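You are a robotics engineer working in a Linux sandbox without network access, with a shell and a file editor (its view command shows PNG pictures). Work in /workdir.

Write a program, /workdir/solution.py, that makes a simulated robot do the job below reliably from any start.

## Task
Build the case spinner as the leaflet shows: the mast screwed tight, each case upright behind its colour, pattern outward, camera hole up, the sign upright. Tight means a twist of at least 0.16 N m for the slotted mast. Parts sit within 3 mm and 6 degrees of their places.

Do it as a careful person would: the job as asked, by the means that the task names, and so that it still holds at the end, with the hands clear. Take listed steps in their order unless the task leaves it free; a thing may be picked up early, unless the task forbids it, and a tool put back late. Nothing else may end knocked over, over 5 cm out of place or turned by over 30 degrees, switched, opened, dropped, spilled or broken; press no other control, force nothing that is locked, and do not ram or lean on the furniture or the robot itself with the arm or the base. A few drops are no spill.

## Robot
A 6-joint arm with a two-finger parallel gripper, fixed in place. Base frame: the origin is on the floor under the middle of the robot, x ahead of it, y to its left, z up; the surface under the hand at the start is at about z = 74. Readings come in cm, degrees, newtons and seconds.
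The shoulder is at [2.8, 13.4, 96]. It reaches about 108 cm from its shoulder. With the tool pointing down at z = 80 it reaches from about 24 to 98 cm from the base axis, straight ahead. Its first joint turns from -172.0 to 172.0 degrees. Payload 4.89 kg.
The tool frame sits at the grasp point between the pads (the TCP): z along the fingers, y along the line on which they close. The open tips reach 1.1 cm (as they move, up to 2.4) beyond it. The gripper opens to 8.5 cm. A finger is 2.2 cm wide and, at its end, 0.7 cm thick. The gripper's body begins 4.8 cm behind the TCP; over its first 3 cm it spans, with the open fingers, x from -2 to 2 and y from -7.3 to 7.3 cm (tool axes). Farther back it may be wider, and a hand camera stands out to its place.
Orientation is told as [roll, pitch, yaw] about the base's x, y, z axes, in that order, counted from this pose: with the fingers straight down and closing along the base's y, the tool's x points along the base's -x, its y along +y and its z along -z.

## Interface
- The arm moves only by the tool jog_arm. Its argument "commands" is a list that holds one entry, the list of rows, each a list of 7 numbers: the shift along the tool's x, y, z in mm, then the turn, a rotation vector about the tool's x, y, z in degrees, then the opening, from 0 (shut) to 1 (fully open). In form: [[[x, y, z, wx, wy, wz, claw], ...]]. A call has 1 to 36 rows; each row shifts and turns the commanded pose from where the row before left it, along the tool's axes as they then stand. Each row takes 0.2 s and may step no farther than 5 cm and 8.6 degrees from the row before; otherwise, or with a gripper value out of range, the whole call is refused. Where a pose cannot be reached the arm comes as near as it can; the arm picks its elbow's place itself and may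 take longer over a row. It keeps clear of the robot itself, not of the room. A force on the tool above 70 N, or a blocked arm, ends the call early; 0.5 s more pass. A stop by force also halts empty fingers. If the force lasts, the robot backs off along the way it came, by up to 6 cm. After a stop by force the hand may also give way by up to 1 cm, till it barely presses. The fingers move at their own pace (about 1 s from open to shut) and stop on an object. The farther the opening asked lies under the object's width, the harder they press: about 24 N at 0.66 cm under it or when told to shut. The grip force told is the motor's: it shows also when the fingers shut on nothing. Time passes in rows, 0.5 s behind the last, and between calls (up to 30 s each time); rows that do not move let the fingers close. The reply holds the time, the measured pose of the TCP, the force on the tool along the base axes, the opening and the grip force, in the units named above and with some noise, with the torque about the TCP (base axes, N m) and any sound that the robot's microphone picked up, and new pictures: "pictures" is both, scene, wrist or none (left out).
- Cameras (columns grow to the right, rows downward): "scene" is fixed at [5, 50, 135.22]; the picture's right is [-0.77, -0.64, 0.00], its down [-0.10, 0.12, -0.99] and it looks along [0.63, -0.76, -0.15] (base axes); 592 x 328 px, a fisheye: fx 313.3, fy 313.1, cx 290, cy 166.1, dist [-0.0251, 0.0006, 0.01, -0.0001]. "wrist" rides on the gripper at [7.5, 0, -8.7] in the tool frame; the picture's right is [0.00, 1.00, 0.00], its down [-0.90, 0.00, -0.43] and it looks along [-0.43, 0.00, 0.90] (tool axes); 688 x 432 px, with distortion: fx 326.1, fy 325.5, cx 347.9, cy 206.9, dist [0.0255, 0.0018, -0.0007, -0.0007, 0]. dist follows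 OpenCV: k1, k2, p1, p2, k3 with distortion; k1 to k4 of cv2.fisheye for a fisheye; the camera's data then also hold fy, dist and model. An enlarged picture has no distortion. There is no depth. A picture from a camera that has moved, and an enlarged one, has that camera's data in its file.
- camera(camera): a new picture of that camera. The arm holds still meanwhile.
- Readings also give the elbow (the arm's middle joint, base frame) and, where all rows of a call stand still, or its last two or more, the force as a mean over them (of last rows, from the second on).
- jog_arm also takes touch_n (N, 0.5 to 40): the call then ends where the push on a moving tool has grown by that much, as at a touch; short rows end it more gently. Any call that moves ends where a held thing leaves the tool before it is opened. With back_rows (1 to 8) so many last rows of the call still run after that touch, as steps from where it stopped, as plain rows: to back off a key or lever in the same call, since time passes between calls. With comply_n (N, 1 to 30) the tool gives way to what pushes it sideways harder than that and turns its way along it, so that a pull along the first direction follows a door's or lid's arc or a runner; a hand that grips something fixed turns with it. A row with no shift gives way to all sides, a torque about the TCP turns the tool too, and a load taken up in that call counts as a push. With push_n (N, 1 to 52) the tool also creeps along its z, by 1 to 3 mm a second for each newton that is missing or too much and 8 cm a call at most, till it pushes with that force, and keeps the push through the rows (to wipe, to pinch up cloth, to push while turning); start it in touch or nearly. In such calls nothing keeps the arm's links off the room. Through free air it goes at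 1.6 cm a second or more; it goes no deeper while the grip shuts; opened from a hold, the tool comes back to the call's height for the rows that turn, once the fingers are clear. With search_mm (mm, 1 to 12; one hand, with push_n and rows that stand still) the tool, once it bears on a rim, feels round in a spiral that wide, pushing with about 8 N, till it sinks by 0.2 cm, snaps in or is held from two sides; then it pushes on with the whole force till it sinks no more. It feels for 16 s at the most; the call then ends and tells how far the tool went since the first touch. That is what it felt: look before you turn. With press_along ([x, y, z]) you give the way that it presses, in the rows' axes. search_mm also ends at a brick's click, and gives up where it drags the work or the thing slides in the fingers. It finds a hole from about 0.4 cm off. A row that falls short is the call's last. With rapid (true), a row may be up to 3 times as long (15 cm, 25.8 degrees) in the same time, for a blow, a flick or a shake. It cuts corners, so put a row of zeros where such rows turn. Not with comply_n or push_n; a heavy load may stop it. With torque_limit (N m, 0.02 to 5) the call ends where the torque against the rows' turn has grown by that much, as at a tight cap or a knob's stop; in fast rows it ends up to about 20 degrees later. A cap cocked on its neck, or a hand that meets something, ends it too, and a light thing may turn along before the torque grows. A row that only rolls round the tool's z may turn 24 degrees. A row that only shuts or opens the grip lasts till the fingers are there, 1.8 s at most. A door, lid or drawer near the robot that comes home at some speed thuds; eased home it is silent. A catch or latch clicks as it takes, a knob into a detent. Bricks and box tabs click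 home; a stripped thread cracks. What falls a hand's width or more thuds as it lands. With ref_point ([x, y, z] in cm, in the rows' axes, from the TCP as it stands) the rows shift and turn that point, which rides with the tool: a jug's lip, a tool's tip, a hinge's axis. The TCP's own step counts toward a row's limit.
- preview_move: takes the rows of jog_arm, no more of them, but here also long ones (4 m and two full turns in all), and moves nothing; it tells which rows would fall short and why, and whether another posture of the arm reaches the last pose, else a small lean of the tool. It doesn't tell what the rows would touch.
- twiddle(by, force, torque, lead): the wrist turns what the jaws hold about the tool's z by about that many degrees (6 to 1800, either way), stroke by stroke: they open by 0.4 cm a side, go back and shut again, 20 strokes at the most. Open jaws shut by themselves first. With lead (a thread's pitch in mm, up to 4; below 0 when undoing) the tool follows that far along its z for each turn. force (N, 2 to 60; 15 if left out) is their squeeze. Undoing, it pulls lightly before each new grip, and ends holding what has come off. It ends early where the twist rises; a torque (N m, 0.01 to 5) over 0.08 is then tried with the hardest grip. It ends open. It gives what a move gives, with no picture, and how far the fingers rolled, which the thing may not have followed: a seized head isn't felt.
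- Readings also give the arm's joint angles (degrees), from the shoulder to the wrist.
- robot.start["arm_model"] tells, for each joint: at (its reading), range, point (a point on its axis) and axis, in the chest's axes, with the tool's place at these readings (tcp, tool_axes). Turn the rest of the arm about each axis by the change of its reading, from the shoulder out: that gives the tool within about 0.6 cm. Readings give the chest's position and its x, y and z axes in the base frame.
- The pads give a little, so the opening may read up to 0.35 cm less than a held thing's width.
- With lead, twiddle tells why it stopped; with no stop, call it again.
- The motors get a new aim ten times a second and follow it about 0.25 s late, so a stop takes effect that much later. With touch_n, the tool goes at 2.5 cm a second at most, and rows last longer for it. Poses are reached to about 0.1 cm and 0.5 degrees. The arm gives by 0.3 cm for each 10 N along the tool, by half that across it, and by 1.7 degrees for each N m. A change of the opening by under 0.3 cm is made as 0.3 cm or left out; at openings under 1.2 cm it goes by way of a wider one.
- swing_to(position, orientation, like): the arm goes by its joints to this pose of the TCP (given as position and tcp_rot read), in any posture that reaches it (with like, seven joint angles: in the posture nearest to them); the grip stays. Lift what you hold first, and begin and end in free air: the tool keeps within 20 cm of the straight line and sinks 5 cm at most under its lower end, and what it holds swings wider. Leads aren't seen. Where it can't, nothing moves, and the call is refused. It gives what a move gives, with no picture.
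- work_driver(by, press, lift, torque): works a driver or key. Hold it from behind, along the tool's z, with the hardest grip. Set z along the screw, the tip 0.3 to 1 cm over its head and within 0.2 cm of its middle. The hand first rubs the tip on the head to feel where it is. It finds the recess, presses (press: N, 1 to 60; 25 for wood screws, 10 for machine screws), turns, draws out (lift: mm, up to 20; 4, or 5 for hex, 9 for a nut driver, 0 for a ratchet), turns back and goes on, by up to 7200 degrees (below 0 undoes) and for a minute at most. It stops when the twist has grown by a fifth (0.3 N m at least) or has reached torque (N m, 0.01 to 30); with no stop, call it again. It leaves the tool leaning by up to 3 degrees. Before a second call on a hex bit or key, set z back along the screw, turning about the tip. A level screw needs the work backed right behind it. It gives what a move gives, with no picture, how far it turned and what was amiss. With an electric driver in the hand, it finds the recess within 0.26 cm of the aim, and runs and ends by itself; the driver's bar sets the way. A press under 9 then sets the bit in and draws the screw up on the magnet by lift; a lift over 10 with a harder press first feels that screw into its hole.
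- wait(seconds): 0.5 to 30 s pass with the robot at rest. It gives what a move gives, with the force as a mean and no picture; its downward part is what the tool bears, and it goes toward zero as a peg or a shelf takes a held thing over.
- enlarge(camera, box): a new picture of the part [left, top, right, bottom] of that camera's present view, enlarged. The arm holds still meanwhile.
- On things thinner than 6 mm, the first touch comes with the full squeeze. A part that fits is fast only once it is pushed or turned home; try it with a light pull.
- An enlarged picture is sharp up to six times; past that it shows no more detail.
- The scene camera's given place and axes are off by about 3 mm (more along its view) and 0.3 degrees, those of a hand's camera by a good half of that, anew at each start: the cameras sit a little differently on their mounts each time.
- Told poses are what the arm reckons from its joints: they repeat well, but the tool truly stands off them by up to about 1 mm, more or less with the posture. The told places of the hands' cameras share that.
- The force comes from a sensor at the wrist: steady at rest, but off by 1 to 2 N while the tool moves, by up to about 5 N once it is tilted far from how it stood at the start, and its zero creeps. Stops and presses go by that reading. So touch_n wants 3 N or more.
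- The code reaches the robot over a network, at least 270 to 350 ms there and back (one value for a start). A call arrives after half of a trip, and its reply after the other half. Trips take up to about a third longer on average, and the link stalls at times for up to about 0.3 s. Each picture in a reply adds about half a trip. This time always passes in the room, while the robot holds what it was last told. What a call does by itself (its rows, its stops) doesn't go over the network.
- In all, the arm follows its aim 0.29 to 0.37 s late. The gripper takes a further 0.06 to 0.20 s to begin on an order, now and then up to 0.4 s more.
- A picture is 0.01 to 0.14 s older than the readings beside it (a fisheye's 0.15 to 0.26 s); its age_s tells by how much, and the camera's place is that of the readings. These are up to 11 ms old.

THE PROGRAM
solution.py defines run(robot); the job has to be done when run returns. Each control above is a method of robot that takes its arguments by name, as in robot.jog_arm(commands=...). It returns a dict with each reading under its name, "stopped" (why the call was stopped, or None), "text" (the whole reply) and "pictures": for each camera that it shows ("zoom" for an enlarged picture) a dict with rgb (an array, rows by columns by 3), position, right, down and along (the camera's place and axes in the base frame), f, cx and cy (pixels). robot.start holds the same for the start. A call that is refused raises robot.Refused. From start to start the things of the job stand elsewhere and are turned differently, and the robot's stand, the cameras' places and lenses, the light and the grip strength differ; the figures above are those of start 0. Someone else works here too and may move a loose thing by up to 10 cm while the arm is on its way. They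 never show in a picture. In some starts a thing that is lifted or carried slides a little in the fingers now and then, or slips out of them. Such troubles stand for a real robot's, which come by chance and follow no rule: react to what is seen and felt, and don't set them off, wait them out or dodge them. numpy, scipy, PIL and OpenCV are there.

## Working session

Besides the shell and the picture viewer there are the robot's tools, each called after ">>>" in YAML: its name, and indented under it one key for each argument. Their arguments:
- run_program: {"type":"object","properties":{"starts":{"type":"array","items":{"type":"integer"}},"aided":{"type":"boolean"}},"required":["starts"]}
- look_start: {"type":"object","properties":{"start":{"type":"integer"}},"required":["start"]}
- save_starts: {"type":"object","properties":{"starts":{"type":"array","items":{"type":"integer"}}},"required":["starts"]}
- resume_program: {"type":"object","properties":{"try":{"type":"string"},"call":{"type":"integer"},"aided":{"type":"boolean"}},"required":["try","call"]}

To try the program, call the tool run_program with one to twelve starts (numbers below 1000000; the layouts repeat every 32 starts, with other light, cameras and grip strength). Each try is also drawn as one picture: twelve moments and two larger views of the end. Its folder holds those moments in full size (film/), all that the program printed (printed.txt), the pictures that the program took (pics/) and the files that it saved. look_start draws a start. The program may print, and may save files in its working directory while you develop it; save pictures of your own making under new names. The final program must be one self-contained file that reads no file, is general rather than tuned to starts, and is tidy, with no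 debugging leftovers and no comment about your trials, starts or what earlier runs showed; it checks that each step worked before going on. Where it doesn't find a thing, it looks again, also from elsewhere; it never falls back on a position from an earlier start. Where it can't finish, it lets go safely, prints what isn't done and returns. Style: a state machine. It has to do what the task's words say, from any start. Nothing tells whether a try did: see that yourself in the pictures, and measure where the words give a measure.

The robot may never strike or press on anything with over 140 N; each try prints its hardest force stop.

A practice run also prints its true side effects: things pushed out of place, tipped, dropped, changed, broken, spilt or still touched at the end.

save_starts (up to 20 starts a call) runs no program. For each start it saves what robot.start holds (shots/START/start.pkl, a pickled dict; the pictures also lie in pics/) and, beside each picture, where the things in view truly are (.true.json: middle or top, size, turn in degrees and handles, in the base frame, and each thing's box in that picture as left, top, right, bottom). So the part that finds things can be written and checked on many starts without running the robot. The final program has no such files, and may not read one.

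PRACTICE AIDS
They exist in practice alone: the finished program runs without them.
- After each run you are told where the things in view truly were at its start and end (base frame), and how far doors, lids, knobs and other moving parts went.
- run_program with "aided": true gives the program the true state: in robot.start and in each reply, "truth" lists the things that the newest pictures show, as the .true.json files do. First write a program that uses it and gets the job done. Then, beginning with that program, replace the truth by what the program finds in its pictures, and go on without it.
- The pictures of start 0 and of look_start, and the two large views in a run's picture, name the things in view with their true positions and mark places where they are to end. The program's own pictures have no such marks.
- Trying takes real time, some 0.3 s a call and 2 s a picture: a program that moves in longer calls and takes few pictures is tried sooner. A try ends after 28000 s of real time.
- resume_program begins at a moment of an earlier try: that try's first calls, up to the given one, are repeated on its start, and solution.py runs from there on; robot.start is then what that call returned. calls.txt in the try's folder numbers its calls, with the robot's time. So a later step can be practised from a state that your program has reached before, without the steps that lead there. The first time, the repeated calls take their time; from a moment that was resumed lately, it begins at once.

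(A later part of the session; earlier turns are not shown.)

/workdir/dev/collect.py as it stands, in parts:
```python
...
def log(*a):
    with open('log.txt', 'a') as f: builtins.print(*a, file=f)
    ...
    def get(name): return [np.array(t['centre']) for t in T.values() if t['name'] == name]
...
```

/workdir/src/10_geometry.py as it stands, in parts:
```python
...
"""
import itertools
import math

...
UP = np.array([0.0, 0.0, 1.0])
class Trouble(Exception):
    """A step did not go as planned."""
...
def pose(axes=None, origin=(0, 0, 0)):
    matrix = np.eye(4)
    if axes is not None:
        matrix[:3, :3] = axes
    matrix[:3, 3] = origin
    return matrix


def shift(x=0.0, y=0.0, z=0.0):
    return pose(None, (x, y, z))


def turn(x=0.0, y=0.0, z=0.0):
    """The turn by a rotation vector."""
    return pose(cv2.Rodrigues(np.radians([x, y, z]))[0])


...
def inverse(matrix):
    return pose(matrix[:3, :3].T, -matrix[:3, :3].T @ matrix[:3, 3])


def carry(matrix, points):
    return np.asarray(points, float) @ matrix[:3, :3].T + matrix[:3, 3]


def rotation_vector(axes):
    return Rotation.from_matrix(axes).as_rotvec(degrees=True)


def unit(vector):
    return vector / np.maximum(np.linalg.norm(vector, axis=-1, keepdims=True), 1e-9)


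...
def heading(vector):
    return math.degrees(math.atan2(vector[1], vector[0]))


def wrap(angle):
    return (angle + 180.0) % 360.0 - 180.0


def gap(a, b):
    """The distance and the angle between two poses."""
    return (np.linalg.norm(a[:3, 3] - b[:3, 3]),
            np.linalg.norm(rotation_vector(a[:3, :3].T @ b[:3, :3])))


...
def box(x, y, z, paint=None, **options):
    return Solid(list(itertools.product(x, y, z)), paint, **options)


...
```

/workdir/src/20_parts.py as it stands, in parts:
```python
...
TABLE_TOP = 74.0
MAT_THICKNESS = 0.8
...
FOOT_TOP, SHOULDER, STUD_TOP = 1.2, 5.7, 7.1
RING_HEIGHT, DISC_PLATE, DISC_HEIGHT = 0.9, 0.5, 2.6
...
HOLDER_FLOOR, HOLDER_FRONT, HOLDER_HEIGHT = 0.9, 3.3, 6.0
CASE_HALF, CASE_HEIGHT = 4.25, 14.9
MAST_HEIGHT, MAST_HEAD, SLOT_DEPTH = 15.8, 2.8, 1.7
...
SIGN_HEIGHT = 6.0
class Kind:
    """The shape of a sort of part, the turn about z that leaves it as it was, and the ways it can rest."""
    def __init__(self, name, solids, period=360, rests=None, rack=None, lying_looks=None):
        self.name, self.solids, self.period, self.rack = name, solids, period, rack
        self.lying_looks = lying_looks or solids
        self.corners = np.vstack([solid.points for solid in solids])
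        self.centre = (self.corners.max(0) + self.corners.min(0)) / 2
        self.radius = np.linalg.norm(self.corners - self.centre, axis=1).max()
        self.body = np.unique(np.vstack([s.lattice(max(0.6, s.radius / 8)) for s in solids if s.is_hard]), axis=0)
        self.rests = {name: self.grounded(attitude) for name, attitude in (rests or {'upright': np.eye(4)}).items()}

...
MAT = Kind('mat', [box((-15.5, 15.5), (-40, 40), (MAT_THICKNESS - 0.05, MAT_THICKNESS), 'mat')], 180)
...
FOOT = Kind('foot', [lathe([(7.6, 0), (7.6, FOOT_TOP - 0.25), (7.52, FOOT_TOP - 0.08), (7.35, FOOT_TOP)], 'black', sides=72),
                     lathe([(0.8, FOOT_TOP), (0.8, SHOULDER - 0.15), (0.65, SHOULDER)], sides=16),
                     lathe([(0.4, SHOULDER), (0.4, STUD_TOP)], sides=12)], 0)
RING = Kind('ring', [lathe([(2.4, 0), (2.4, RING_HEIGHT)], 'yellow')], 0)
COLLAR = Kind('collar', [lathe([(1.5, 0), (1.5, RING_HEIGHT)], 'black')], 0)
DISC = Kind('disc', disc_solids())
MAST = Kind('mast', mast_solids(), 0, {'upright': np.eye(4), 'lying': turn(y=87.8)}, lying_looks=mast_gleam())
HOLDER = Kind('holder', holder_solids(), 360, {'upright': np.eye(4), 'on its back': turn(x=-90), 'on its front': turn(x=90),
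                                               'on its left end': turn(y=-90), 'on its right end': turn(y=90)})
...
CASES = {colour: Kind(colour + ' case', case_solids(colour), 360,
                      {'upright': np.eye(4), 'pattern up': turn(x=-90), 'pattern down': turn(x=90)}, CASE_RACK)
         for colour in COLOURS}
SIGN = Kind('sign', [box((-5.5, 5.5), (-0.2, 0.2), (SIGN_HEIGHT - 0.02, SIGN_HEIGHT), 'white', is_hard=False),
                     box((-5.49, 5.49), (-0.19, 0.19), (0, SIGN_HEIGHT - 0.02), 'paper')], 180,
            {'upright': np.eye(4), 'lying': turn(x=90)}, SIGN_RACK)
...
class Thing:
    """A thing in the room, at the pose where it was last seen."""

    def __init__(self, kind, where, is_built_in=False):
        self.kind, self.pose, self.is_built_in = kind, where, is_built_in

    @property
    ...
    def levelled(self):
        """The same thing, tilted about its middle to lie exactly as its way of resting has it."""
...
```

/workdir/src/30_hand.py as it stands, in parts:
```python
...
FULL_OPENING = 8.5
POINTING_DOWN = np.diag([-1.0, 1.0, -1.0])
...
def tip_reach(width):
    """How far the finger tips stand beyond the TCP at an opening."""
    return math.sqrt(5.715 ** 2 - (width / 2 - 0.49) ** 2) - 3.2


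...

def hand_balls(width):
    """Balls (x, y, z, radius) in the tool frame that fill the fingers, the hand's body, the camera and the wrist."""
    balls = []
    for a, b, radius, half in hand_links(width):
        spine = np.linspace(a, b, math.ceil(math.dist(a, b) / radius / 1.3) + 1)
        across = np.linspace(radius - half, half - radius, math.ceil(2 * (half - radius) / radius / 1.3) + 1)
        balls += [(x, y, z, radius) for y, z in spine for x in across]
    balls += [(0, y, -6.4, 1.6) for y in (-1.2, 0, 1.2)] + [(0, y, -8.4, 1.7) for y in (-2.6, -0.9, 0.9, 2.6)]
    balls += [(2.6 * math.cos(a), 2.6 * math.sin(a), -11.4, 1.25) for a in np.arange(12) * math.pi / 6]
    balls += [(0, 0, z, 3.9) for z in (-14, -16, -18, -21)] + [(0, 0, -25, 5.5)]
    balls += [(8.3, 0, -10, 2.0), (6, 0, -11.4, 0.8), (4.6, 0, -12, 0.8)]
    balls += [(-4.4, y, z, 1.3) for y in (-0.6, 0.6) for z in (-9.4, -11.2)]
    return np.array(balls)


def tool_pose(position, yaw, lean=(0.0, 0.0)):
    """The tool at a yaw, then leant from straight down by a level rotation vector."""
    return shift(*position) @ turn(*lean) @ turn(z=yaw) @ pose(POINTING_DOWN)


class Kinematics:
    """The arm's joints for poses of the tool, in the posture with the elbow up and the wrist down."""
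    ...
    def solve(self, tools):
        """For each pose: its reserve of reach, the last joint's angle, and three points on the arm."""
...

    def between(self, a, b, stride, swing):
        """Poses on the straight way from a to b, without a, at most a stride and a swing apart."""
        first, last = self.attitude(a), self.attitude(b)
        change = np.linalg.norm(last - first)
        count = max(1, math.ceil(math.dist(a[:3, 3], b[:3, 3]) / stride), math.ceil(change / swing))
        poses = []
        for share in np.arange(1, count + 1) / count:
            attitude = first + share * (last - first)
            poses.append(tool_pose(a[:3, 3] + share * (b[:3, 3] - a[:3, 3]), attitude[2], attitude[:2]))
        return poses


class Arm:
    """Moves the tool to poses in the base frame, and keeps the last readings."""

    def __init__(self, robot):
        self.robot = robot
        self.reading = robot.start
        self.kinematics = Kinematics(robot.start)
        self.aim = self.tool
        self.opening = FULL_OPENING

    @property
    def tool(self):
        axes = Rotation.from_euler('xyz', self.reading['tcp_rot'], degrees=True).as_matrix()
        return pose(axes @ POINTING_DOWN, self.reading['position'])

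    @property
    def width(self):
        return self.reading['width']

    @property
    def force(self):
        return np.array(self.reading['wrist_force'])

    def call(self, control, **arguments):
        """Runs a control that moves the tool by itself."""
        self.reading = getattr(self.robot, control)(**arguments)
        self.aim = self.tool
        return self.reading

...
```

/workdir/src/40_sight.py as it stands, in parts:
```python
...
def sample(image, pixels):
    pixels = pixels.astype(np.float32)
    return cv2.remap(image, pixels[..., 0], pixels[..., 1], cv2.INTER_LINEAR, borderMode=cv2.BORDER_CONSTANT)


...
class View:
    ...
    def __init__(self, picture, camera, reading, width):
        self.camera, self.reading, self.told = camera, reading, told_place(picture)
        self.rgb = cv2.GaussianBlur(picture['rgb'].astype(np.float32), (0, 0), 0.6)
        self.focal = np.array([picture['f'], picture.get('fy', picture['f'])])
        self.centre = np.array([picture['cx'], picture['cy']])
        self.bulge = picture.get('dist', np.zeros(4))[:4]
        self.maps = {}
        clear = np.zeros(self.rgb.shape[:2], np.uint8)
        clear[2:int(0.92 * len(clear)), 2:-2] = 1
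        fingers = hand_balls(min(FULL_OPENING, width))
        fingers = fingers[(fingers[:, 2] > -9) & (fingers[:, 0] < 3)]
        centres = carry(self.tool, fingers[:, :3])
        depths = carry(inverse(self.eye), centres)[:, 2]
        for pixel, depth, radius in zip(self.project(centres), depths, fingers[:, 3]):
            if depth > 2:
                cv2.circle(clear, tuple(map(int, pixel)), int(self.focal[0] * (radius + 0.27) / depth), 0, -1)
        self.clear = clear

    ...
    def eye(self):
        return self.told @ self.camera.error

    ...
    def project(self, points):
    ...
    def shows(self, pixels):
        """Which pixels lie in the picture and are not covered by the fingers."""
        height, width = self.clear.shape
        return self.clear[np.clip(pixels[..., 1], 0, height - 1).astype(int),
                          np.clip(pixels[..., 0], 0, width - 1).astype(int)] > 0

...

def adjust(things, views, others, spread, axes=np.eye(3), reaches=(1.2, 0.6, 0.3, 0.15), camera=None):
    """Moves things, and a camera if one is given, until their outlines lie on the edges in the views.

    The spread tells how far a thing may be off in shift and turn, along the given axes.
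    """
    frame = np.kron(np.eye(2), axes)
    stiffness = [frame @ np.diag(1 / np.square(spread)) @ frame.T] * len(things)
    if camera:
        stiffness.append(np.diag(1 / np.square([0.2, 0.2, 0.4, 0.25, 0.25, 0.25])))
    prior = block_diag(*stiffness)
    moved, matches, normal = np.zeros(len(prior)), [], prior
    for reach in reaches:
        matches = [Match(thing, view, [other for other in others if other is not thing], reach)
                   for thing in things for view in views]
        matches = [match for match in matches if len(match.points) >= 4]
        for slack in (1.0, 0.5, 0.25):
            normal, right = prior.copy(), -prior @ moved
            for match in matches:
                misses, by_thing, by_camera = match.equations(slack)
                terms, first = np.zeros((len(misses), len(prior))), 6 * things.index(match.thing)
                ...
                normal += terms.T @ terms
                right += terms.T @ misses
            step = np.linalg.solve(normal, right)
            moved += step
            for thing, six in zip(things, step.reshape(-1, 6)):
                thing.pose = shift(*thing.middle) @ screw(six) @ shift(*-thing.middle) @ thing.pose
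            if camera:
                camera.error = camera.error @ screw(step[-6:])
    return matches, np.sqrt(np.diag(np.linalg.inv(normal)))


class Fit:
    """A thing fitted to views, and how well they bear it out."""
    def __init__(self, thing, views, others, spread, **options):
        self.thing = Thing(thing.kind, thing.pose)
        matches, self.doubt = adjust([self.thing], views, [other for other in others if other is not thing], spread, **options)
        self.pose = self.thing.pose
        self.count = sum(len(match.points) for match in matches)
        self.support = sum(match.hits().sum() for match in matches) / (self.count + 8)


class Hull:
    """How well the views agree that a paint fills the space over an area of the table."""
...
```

View /workdir/tmp/a.png

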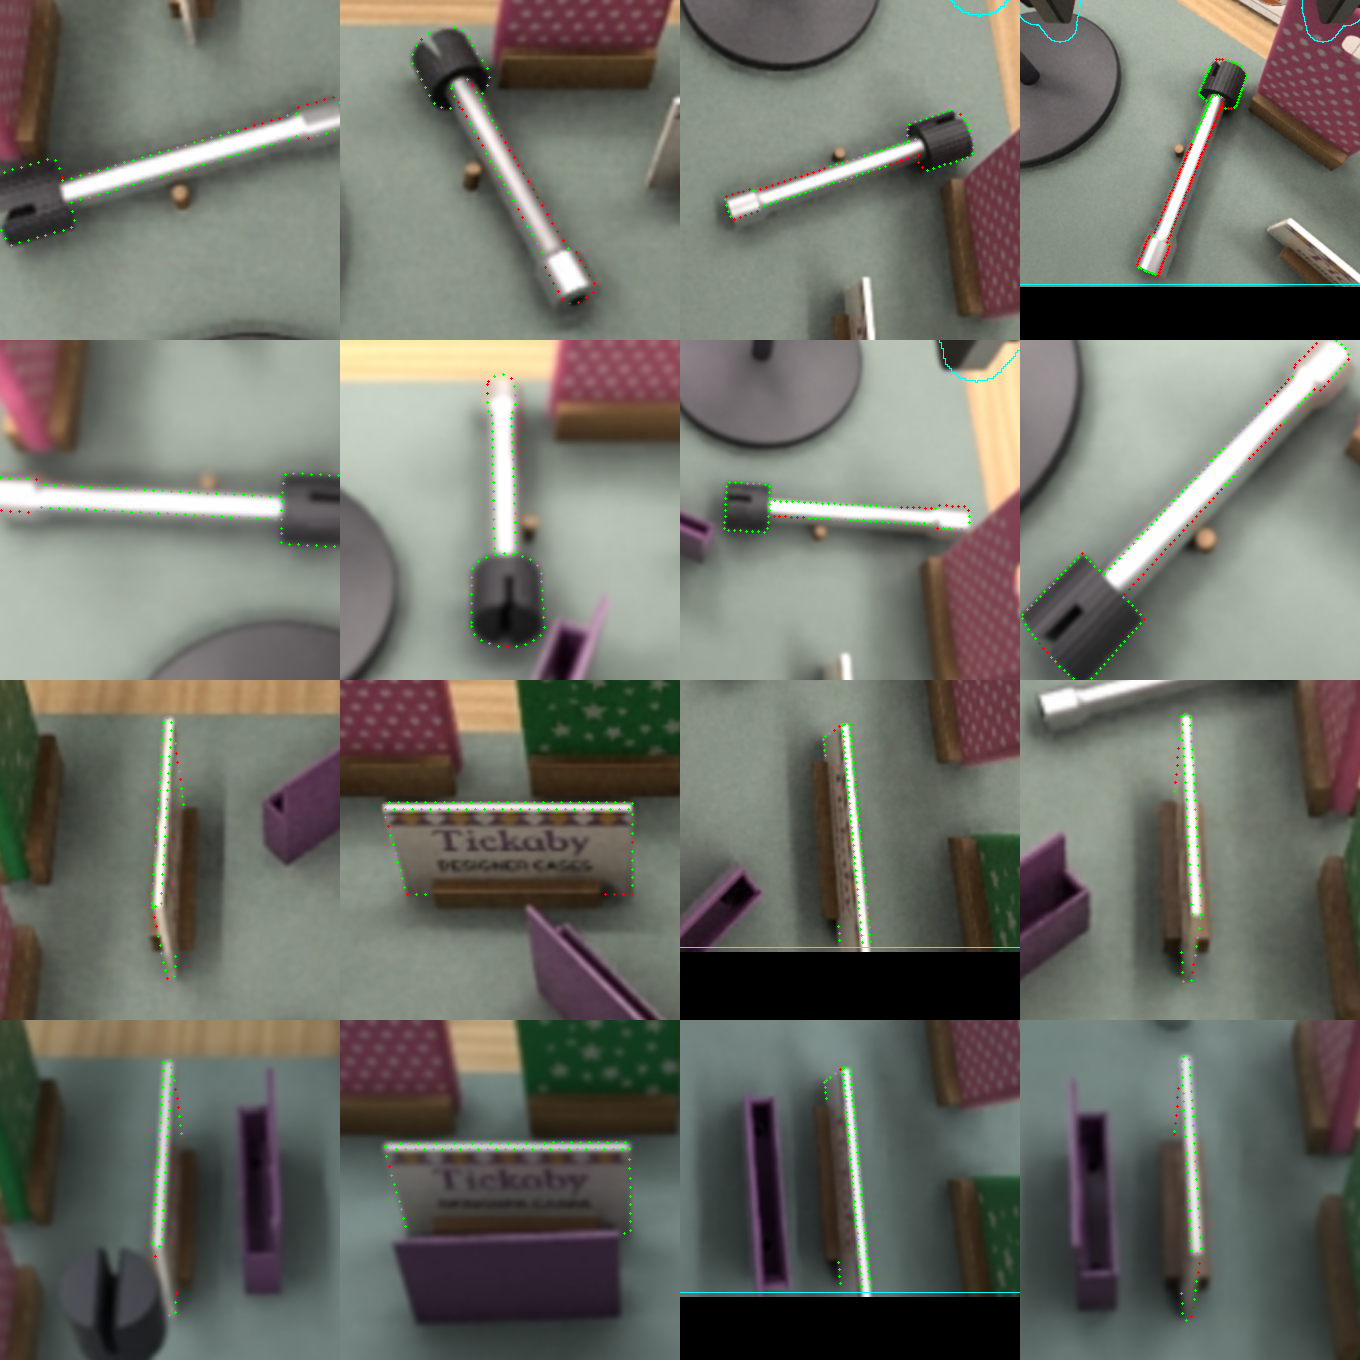

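```bash
cd /workdir
python - <<'E'
p='/workdir/src/10_geometry.py'; s=open(p).read()
s=s.replace("import itertools\n","import functools\nimport itertools\n")
open(p,'w').write(s)

p='/workdir/src/20_parts.py'; s=open(p).read()
s=s.replace('''    def __init__(self, kind, where, is_built_in=False):
        self.kind, self.pose, self.is_built_in = kind, where, is_built_in
''','''    def __init__(self, kind, where):
        self.kind, self.pose = kind, where
        self.base = None        # what it is built in on
        self.is_lost = False    # it is no longer where it was last seen
''')
open(p,'w').write(s)

p='/workdir/src/30_hand.py'; s=open(p).read()
s=s.replace("def hand_balls(width):","@functools.lru_cache(maxsize=256)\ndef hand_balls(width):")
a=s.index("    def between(self")
s=s[:a]+'''    def between(self, a, b, stride, swing):
        """Poses on the straight way from a to b, without a, at most a stride and a swing apart; it starts and ends gently."""
        first, last = self.attitude(a), self.attitude(b)
        count = math.ceil(max(math.dist(a[:3, 3], b[:3, 3]) / stride, np.linalg.norm(last - first) / swing))
        steps = [0.35, *[1.0] * max(0, count - 1), 0.5, 0.15] if count > 1 else [1.0]
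        poses = []
        for share in np.cumsum(steps) / sum(steps):
            attitude = first + share * (last - first)
            poses.append(tool_pose(a[:3, 3] + share * (b[:3, 3] - a[:3, 3]), attitude[2], attitude[:2]))
        return poses


class Arm:
    """Moves the tool to poses in the base frame, and keeps the last readings."""

    def __init__(self, robot):
        self.robot = robot
        self.reading = robot.start
        self.kinematics = Kinematics(robot.start)
        self.offset = np.zeros(3)
        self.aim = self.tool
        self.opening = FULL_OPENING

    @property
    def told(self):
        axes = Rotation.from_euler('xyz', self.reading['tcp_rot'], degrees=True).as_matrix()
        return pose(axes @ POINTING_DOWN, self.reading['position'])

    @property
    def tool(self):
        return shift(*self.offset) @ self.told

    @property
    def width(self):
        return self.reading['width']

    @property
    def force(self):
        return np.array(self.reading['wrist_force'])

    def agree_with(self, tool):
        """Counts further moves from where the camera's data put the tool."""
        self.offset = (tool - self.told)[:3, 3]
        self.aim = pose(self.aim[:3, :3], tool[:3, 3])

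    def call(self, control, **arguments):
        """Runs a control that moves the tool by itself, and gives its reply's text."""
        self.reading = getattr(self.robot, control)(**arguments)
        self.aim = self.tool
        return self.reading['text']

    def run(self, poses, **options):
        """Goes through poses that lie a row apart; tells why it was stopped, if it was."""
        for first in range(0, len(poses), 36):
            batch, rows, begin = poses[first:first + 36], [], self.aim
            for before, after in zip([begin] + batch, batch):
                step = inverse(before) @ after
                rows.append([*map(float, 10 * step[:3, 3]), *map(float, rotation_vector(step[:3, :3])),
                             min(1.0, self.opening / FULL_OPENING)])
            self.reading = self.robot.jog_arm(commands=[rows], pictures='none', **options)
            self.aim, text = batch[-1], self.reading['text']
            if "row's line" in text:
                way = unit(self.aim[:3, 3] - begin[:3, 3])
                self.aim = shift(*way * ((self.tool - self.aim)[:3, 3] @ way)) @ self.aim
            distance, angle = gap(self.aim, self.tool)
            is_free = np.linalg.norm(self.force) < 5
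            if 'the measured one' in text or distance > 1.5 or (is_free and (distance > 0.45 or angle > 1.2)):
                self.aim = self.tool
            if self.reading['stopped'] or 'stopped in row' in text or 'out of reach' in text:
                return self.reading['stopped'] or text
        return None

    def move(self, *waypoints, stride=4.0, swing=8.0, **options):
        poses, last = [], self.aim
        for waypoint in waypoints:
            if max(gap(last, waypoint)) > 1e-3:
                poses += self.kinematics.between(last, waypoint, stride, swing) + [waypoint]
            last = waypoint
        return self.run(poses[:-1], **options)

    def feel(self, goal, force, stride=0.4):
        """Goes straight to a pose, but no farther than a touch; tells whether it was stopped."""
        return self.move(goal, stride=stride, swing=2.0, touch_n=force) is not None

    def set_opening(self, width):
        if width != self.opening:
            self.opening = width
            self.run([self.aim])
'''
open(p,'w').write(s)

p='/workdir/src/40_sight.py'; s=open(p).read()
s=s.replace("hand_balls(min(FULL_OPENING, width))","hand_balls(round(min(FULL_OPENING, width), 1))")
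s=s.replace('''def adjust(things, views, others, spread, axes=np.eye(3), reaches=(1.2, 0.6, 0.3, 0.15), camera=None):
    """Moves things, and a camera if one is given, until their outlines lie on the edges in the views.

    The spread tells how far a thing may be off in shift and turn, along the given axes.
    """
    frame = np.kron(np.eye(2), axes)
    stiffness = [frame @ np.diag(1 / np.square(spread)) @ frame.T] * len(things)
''','''def stiffness_of(thing, spread, frame):
    """How firmly a thing's middle is tied to its pose, if that may be off by a spread of shifts and turns in a frame."""
    frame = shift(*thing.middle) if frame is None else frame
    into_frame = np.kron(np.eye(2), frame[:3, :3].T)
    into_frame[:3, 3:] = frame[:3, :3].T @ np.radians(np.cross(np.eye(3), frame[:3, 3] - thing.middle)).T
    stiffness = into_frame.T @ np.diag(1 / np.square(spread)) @ into_frame
    if thing.kind.period == 0:
        stiffness[3:, 3:] += 1e4 * np.outer(thing.pose[:3, 2], thing.pose[:3, 2])
    return stiffness


def adjust(things, views, others, spread, frame=None, reaches=(1.2, 0.6, 0.3, 0.15), camera=None):
    """Moves things, and a camera if one is given, until their outlines lie on the edges in the views."""
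    stiffness = [stiffness_of(thing, spread, frame) for thing in things]
''')
s=s.replace("    moved, matches, normal = np.zeros(len(prior)), [], prior\n","    moved, matches = np.zeros(len(prior)), []\n")
s=s.replace("    return matches, np.sqrt(np.diag(np.linalg.inv(normal)))","    return matches")
s=s.replace("matches, self.doubt = adjust(","matches = adjust(")
s+='''

def slot_heading(views, top):
    """The direction of the slot across the mast's top: along it the brightness changes least."""
    along, across = np.mgrid[-1:1:41j, -0.9:0.9:73j]
    headings = np.arange(0, 180, 0.5)
    strengths = np.zeros(len(headings))
    for view in views:
        light = np.log(view.rgb.mean(-1) + 10)
        for i, angle in enumerate(headings):
            profile = sample(light, view.project(carry(top @ turn(z=angle), np.stack([along, across, 0 * along], -1)))).mean(0)
            strengths[i] += np.square(np.diff(profile)).sum()
    best = headings[strengths.argmax()]
    offsets = wrap(2 * (headings - best)) / 2
    weights = np.maximum(strengths - 0.7 * strengths.max(), 0) * (np.abs(offsets) < 20)
    if strengths.max() < 3 * np.median(strengths):
        raise Trouble("the mast's slot cannot be made out")
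    return best + weights @ offsets / weights.sum()
'''
open(p,'w').write(s)
E
cat > src/50_world.py <<'E'


# --------------------------------------------------------------------------
# What is known of the table
# --------------------------------------------------------------------------

# How far a pose may be off, in shift and turn:
GUESSED = (1.5, 1.5, 0.6, 5.0, 5.0, 15.0)
LEVEL = (1.0, 1.0, 0.1, 0.15, 0.15, 10.0)       # standing flat, or seen from several sides before
SEATED = (0.3, 0.3, 0.5, 3.0, 3.0, 3.0)
ON_THE_POST = (0.15, 0.15, 0.08, 0.3, 0.3, 10.0)
IN_HAND = (0.4, 0.06, 0.4, 1.0, 4.0, 0.7)       # along the tool's axes
WELL_SEEN = 0.5


class World:
    """The things that were found, and the means to find them."""

    def __init__(self):
        self.things = []

    def every(self, kind):
        return [thing for thing in self.things if thing.kind is kind and not thing.is_lost]

    def the(self, kind):
        if not self.every(kind):
            raise Trouble(f'the {kind.name} is not in sight')
        return self.every(kind)[0]

    def loose(self, kind):
        return [thing for thing in self.every(kind) if thing.base is None]

    def missing(self):
        return [kind for kind, count in NEEDED.items() if len(self.every(kind)) < count]

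    def move(self, thing, where):
        """Gives a thing a new pose; what is built in on it goes along."""
        for rider in self.things:
            if rider.base is thing:
                self.move(rider, where @ inverse(thing.pose) @ rider.pose)
        thing.pose = where

    def floor(self, x, y):
        """The height of what a thing would rest on."""
        height = np.full(np.shape(x), TABLE_TOP)
        for kind, top in ((MAT, MAT_THICKNESS), (FOOT, FOOT_TOP), (DISC, DISC_PLATE)):
            for thing in self.every(kind):
                local = carry(inverse(thing.pose), np.stack([x, y, 0 * x + thing.pose[2, 3]], -1))
                local[..., 2] = kind.solids[0].centre[2]
                height = np.where(kind.solids[0].distance(local) < 0, np.maximum(height, thing.pose[2, 3] + top), height)
        return height

    def rack_for(self, thing):
        """The rack that an upright case or sign must be standing in, unless that is known already."""
        place = thing.pose[:3, 3]
        if (thing.kind.rack is None or thing.rest != 'upright' or place[2] > TABLE_TOP + 2
                or any(math.dist(rack.pose[:3, 3], place) < 4 for rack in self.every(thing.kind.rack))):
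            return []
        return [Thing(thing.kind.rack, shift(*place) @ turn(z=heading(thing.pose[:3, 0])))]

    def fit(self, thing, views, spread, **options):
        others = [other for other in self.things if not other.is_lost] + self.rack_for(thing)
        return Fit(thing, views, others, spread, **options)

    def settle(self, thing, views, **options):
        """Fits a guess to views; one that all but rests flat on what is under it is taken to do so."""
        fit = self.fit(thing, views, GUESSED, **options)
        flat = fit.thing.levelled()
        lowest = carry(flat.pose, flat.kind.corners)[:, 2].min()
        hover = lowest - self.floor(*flat.middle[:2]) if thing.kind not in (MAT, FOOT) else 0.0
        if (thing.kind.rack and thing.rest == 'upright') or gap(flat.pose, fit.pose)[1] > 5 or abs(hover) > 0.7:
            return fit
        level = self.fit(Thing(thing.kind, shift(z=-hover) @ flat.pose), views, LEVEL, reaches=(0.5, 0.25, 0.15))
        return level if level.support > fit.support - (0.2 if thing.kind is MAST else 0.06) else fit

    def is_taken(self, thing):
        """Tells whether another part is known to be in this one's place."""
        body = carry(thing.pose, thing.kind.body)
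        return any((other.distance(body) < 0.05).mean() > (0.12 if other.kind is thing.kind else 0.45)
                   for kind in NEEDED for other in self.every(kind) if math.dist(other.middle, thing.middle) < 20)

    def search(self, kind, views, low, high):
        """Adds the things of a kind that are missing and that the views show over an area."""
        wanted = NEEDED.get(kind, 1) - len(self.every(kind))
        screens = [thing for thing in self.things if thing.kind not in (MAT, FOOT, DISC) and not thing.is_lost]
        hull = Hull(views, low, high, self.floor, screens)
        fits = []
        for rest in kind.rests:
            guesses = hull.guesses(kind, rest, 3 + (3 if rest == 'upright' else 1) * wanted)
            fits += [self.settle(Thing(kind, guess), views, reaches=(1.5, 0.8, 0.4, 0.2)) for guess in guesses]
            if wanted == 1 and any(fit.support > 0.8 and not self.is_taken(fit.thing) for fit in fits):
                break
        for _ in range(wanted):
            fits = [fit for fit in fits if fit.support > WELL_SEEN - 0.15 and not self.is_taken(fit.thing)]
            fits = [self.settle(fit.thing, views, reaches=(0.5, 0.2)) for fit in fits]
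            best = max(fits, key=lambda fit: fit.support, default=None)
            if best is None or best.support < WELL_SEEN:
                break
            fits.remove(best)
            self.add(best.thing)

    def add(self, thing):
        lost = [other for other in self.things if other.kind is thing.kind and other.is_lost]
        if lost:
            self.things.remove(min(lost, key=lambda other: math.dist(other.middle, thing.middle)))
        self.things += [thing] + self.rack_for(thing)

    def search_table(self, kinds, views):
        """Searches the mat and the table round it."""
        middle = self.the(MAT).middle[:2]
        for kind in kinds:
            self.search(kind, views, middle - (27, 56), middle + (19.5, 56))

    def check_loose_things(self, view, spared):
        """Marks the loose parts as lost that a view should show plainly and does not."""
        for thing in [thing for kind in NEEDED for thing in self.loose(kind) if thing is not spared]:
            pixels = view.project(carry(thing.pose, thing.kind.corners))
            if thing.kind is not FOOT and view.shows(pixels).mean() > 0.8 and math.dist(thing.middle, view.eye[:3, 3]) < 50:
                fit = self.fit(thing, [view], SEATED, reaches=(0.5, 0.25))
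                thing.is_lost = fit.count > 30 and fit.support < 0.25
E
cat > src/60_plan.py <<'E'


# --------------------------------------------------------------------------
# Planning
# --------------------------------------------------------------------------

X_AXIS, Y_AXIS = np.eye(3)[:2]
PAD_HALF = 1.1
APPROACH = 10.0


class Grasp:
    """A way to hold a part: the tool's pose in the part's frame, and the opening on it and on the way to it."""

    def __init__(self, tip, way, closing, width, room, cost, can_build=True):
        self.tool = pose(np.array([np.cross(closing, way), closing, way]).T, tip - way * tip_reach(width))
        self.width, self.opening, self.cost, self.can_build = width, width + room, cost, can_build


def slanted(lean, down=-UP):
    """The fingers' direction, leant from one that points down at the part toward the part's x axis."""
    return down * math.cos(math.radians(lean)) + X_AXIS * math.sin(math.radians(lean))


def corner_drop(lean):
    """How far a leaning finger's corner lies under the middle of its tip."""
    return PAD_HALF * abs(math.sin(math.radians(lean)))


def round_grasps(width, height):
    return [Grasp(height * UP, -UP, turn(z=yaw)[:3, 1], width, room, 0.0)
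            for yaw in range(0, 360, 15) for room in (2.4, 1.3)]


def mast_grasps():
    grasps = round_grasps(3.2, MAST_HEIGHT - 2.4)
    for lean, height, side in itertools.product((35, 45, 55), (5, 6.5, 8, 9.5), (-1, 1)):
        tip = np.array([1.05 - corner_drop(90 - lean), 0, height])
        grasps.append(Grasp(tip, slanted(lean), side * Y_AXIS, 1.6, 2.0, 0.1 * abs(height - 8), can_build=False))
    return grasps


def holder_grasps():
    grasps = []
    for x, lean, side in itertools.product((0, -2, 2, -2.7, 2.7, -3.3, 3.3), range(-60, 61, 15), (-1, 1)):
        cost = 0.05 * abs(x) + (0.4 if x * side > 0 else 0.0)
        for room in (2.0, 1.2):
            if abs(lean) <= 30:
                tip = np.array([x, 0.78, HOLDER_FRONT + 0.35 + corner_drop(lean)])
                grasps.append(Grasp(tip, slanted(lean), side * Y_AXIS, 0.3, room, cost))
            if abs(x) < 3 or abs(lean) <= 15:
                tip = np.array([x, 0, 1.0 + corner_drop(lean)])
                grasps.append(Grasp(tip, slanted(lean), side * Y_AXIS, 1.86, room, cost + 0.3))
    lying = ((Y_AXIS, HOLDER_FRONT, (0.45, 0.0)), (-Y_AXIS, HOLDER_HEIGHT, (0.65, 0.0)))
    for (down, width, depths), lean, x, side in itertools.product(lying, (-55, -45, -35, 35, 45, 55), (0.5, 2.0), (-1, 1)):
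        for depth, room in itertools.product(depths, (2.0, 1.2)):
            tip = np.array([-math.copysign(x, lean), 0, width / 2]) + down * (depth - corner_drop(lean))
            grasps.append(Grasp(tip, slanted(lean, down), side * UP, width, room, 1.0 - depth, can_build=False))
    return grasps


def case_grasps():
    """A hollow case sits firmly only by a top corner; the camera is put outside that, to see down the edge."""
    return [Grasp(np.array([3.25 * side, 0, CASE_HEIGHT - 1.1]) + 1.3 * slanted(lean), slanted(lean), -side * Y_AXIS, 1.14, room, 0.0)
            for side in (-1, 1) for lean in range(-40, 41, 10) for room in (2.0, 1.3)]


def sign_grasps():
    return [Grasp(np.array([x, 0, SIGN_HEIGHT - 2.6 + corner_drop(lean)]), slanted(lean), side * Y_AXIS, 0.4, room, 0.15 * abs(x))
            for x in (0, -2, 2, -3.5, 3.5) for lean in range(-30, 31, 15) for side in (-1, 1) for room in (2.0, 1.2)]


GRASPS = {RING: round_grasps(4.8, 0.2), COLLAR: round_grasps(3.0, 0.2), DISC: round_grasps(3.4, 0.9),
          MAST: mast_grasps(), HOLDER: holder_grasps(), SIGN: sign_grasps(), **{case: case_grasps() for case in CASES.values()}}
LEAFLET = Kind('leaflet', [box((0, 15), (-27, 27), (0, 34))])
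SHELF = Kind('shelf', [box((0, 30), (-80, 80), (0, 30))])


class Plan:
    """How a thing is held, and where it goes."""

    def __init__(self, thing, grasp, goal, cost):
        self.thing, self.grasp, self.goal, self.cost = thing, grasp, goal, cost


class Planner:
    """Finds grasps, places to set things down, places to look from, and ways that touch nothing."""

    def __init__(self, world, kinematics):
        self.world, self.kinematics = world, kinematics
        self.random = np.random.default_rng(1)

    def obstacles(self, spared=None):
        """The things, and the room behind and above the mat that the leaflet and the shelf may take up."""
        things = [thing for thing in self.world.things if thing is not spared]
        for mat in self.world.every(MAT):
            things += [Thing(LEAFLET, shift(*mat.pose[:3, 3]) @ shift(19.3) @ turn(y=35)), Thing(SHELF, shift(*mat.pose[:3, 3]) @ shift(18, 0, 64))]
        return things

    def balls(self, tools, width, load=None):
        """The hand, the wrist's joints and the points of a load, as balls for each pose of the tool."""
        balls = hand_balls(round(width, 1))
        if load is not None:
            balls = np.vstack([balls, np.c_[load, np.zeros(len(load))]])
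        centres = np.einsum('nij,bj->nbi', tools[:, :3, :3], balls[:, :3]) + tools[:, None, :3, 3]
        return np.concatenate([centres, self.kinematics.solve(tools)[2]], 1), np.r_[balls[:, 3], 6.0, 6.0, 6.0]

    def clearances(self, tools, width, obstacles, load=None):
        """For the table and each obstacle, and for each pose of the tool: the gap, up to 3 cm."""
        centres, radii = self.balls(np.array(tools), width, load)
        gaps = [(centres[..., 2] - radii).min(1) - TABLE_TOP]
        radii = np.broadcast_to(radii, centres.shape[:2])
        for thing in obstacles:
            local = np.abs(carry(inverse(thing.pose), centres) - thing.kind.centre) - thing.kind.half
            is_near = local.max(-1) < radii + 3
            distances = np.full(radii.shape, 3.0)
            if is_near.any():
                distances[is_near] = thing.distance(centres[is_near]) - radii[is_near]
            gaps.append(distances.min(1))
        return np.minimum(gaps, 3.0)

    def tightness(self, grasp, where, thing, way_out):
        """A cost for how near the hand comes to things, holding a part at a pose and leaving it open; infinite for a touch."""
        tool, others = where @ grasp.tool, self.obstacles(thing)
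        shut = self.clearances([shift(z=rise) @ tool for rise in (0, 2, 4.5)], grasp.width, others).min(1)
        leaving = [shift(*way_out * distance) @ tool for distance in (0, 1.2, 2.5, 4, 6, 8, APPROACH)]
        opened = self.clearances(leaving, grasp.opening, others + [Thing(thing.kind, where)]).min(1)
        gaps = np.minimum(np.r_[shut, 3.0], opened)
        return math.inf if gaps.min() < 0.08 else 3 * np.square(np.maximum(0.9 - gaps, 0)).sum()

    def strain(self, tools, offsets):
        """A cost for each pose that grows with lean and near the end of the reach; infinite if it or a pose off it is beyond."""
        reserve, last, _ = self.kinematics.solve(tools)
        for offset in offsets:
            beside = tools.copy()
            beside[:, :3, 3] += offset
            reserve = np.minimum(reserve, self.kinematics.solve(beside)[0])
        lean = np.degrees(np.arccos(np.clip(-tools[:, 2, 2], -1, 1)))
        cost = 0.015 * lean + 0.25 * np.maximum(4 - reserve, 0) + 0.003 * np.abs(last)
        return np.where((reserve < 0) | (lean > 63) | (np.abs(tools[:, 2, 1]) > 0.35), math.inf, cost)

    def plans(self, thing, goals, rise, is_building):
        """Ways to take a thing to one of some poses, coming down from a rise above it; about the cheapest first."""
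        grasps = [grasp for grasp in GRASPS[thing.kind] if grasp.can_build or not is_building]
        holds = np.array([grasp.tool for grasp in grasps])
        picks = thing.pose @ holds
        costs = self.strain(picks, [4.5 * UP, -APPROACH * picks[:, :3, 2]]) + [grasp.cost for grasp in grasps]
        costs = costs + np.array([cost + self.strain(goal @ holds, [max(rise + 1, 6) * UP]) for goal, cost in goals])
        at_pick, queue = {}, []
        for index in np.argsort(costs, axis=None)[:600]:
            g, h = np.unravel_index(index, costs.shape)
            while queue and queue[0].cost <= costs[g, h]:
                yield queue.pop(0)
            if costs[g, h] == math.inf:
                return
            if h not in at_pick:
                at_pick[h] = self.tightness(grasps[h], thing.pose, thing, -picks[h, :3, 2])
            if at_pick[h] < math.inf:
                cost = costs[g, h] + at_pick[h] + self.tightness(grasps[h], goals[g][0], thing, UP)
                if cost < math.inf:
                    queue = sorted(queue + [Plan(thing, grasps[h], goals[g][0], cost)], key=lambda plan: plan.cost)
        yield from queue

    def free_places(self, thing, rests):
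        """Poses on open parts of the mat, each with a cost."""
        mat = self.world.the(MAT)
        spots = carry(mat.pose, np.mgrid[-10:8.1:2, -34:34.1:2, 1:2].reshape(3, -1).T * (1, 1, MAT_THICKNESS))
        room = np.min([other.distance(spots + height * UP) for other in self.obstacles(mat) for height in (0.5, 3)], axis=0)
        costs = 0.3 * np.maximum(13 - room, 0) + 0.01 * np.linalg.norm(spots - thing.middle, axis=1)
        chosen = []
        for i in np.argsort(costs):
            if len(chosen) < 5 and room[i] > thing.kind.half[0] + 1 and all(math.dist(spots[i], spots[j]) > 5 for j in chosen):
                chosen.append(i)
        return [(shift(*spots[i]) @ turn(z=yaw) @ thing.kind.rests[rest], costs[i])
                for i in chosen for rest in rests for yaw in range(0, 360, 30)]

    def detour(self, thing, goals, rise):
        """A plan that sets a thing down where it can be taken in a better way."""
        for rests in (['upright'], [rest for rest in thing.kind.rests if rest.endswith('end')]):
            places = self.free_places(thing, rests) if thing.kind.rack is None else []
            for plan in itertools.islice(self.plans(thing, places, 2, False) if places else (), 12):
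                before, thing.pose = thing.pose, plan.goal
                onward = goals if rests == ['upright'] else self.free_places(thing, ['upright'])
                can_go_on = any(self.plans(thing, onward, rise, True))
                thing.pose = before
                if can_go_on:
                    return plan
        return None

    def viewpoint(self, target, yaw, tilt, distance, camera):
        """A pose in reach and in free air from which the camera sees a point about as asked, or None."""
        options = itertools.product((0, -25, 25, -50, 50, -80, 80, 180), (1, 0.6, 1.3, 0.2), (0, 5, -4, 11))
        for swing, share, farther in sorted(options, key=lambda o: abs(o[0]) / 25 + 3 * abs(o[1] - 1) + abs(o[2]) / 6):
            tool = turn(z=yaw + swing) @ turn(y=12 - tilt * share) @ pose(POINTING_DOWN)
            sight = (turn(z=yaw + swing) @ turn(y=-tilt * share))[:3, :3] @ -UP
            tool = shift(*(target - (distance + farther) * sight - carry(tool, camera.mount[:3, 3]))) @ tool
            if self.kinematics.reserve(tool) > 1.5 and self.clearances([tool], FULL_OPENING, self.obstacles()).min() > 2.5:
                return tool
        return None

    def is_open(self, a, b, width, obstacles, load, is_level_leg):
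        """Tells whether the straight way between two poses is in reach and no tighter than it has to be."""
        tools = np.array([a] + self.kinematics.between(a, b, 2.0, 8.0))
        reserve = self.kinematics.solve(tools)[0]
        if reserve.min() < min(0.0, reserve[0] - 0.1):
            return False
        gaps = self.clearances(tools, width, obstacles, load)
        if is_level_leg:
            return bool((gaps.min(1) > np.minimum(1.5, np.maximum(0.5, np.minimum(gaps[:, 0], gaps[:, -1]) - 0.15))).all())
        return bool((gaps.min(1) > np.minimum(0.3, np.minimum(gaps[:, 0], gaps[:, -1]) - 0.1)).all())

    def route(self, start, goal, width, held=None, hold=None):
        """Waypoints that lead up from a pose, across above the loose things, and down to another pose."""
        obstacles, load = self.obstacles(held), None if held is None else carry(hold, held.kind.body)
        depth = max(tool[2, 3] - (centres[0, :, 2] - radii).min()
                    for tool in (start, goal) for centres, radii in [self.balls(tool[None], width, load)])
        is_short = math.dist(start[:2, 3], goal[:2, 3]) < 4 and gap(start, goal)[1] < 15
        lowest = max(start[2, 3], goal[2, 3]) if is_short else TABLE_TOP + 9 + depth
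        for attempt in range(200):
            rises = (3 * attempt,) * 2 if attempt < 8 else self.random.uniform(-6, 20, 2)
            first, last = (shift(z=max(0.0, lowest + rise - tool[2, 3])) @ tool for tool, rise in zip((start, goal), rises))
            across = [first, last]
            if attempt >= 8:
                ways = self.kinematics.between(first, last, 4.0, 10.0)
                across.insert(1, shift(*self.random.normal((-6, 0, 4), (9, 9, 6))) @ ways[self.random.integers(len(ways))])
            if (all(self.is_open(a, b, width, obstacles, load, True) for a, b in zip(across, across[1:]))
                    and all(self.is_open(a, b, width, obstacles, load, False) for a, b in ((start, first), (last, goal)))):
                return across + [goal]
        raise Trouble('no free way was found')
E
python - <<'E'
p='/workdir/src/20_parts.py'; s=open(p).read()
s=s.replace("        self.radius = np.linalg.norm(self.corners","        self.half = self.corners.max(0) - self.centre\n        self.radius = np.linalg.norm(self.corners")
open(p,'w').write(s)
E
```

```text
(no output)
```

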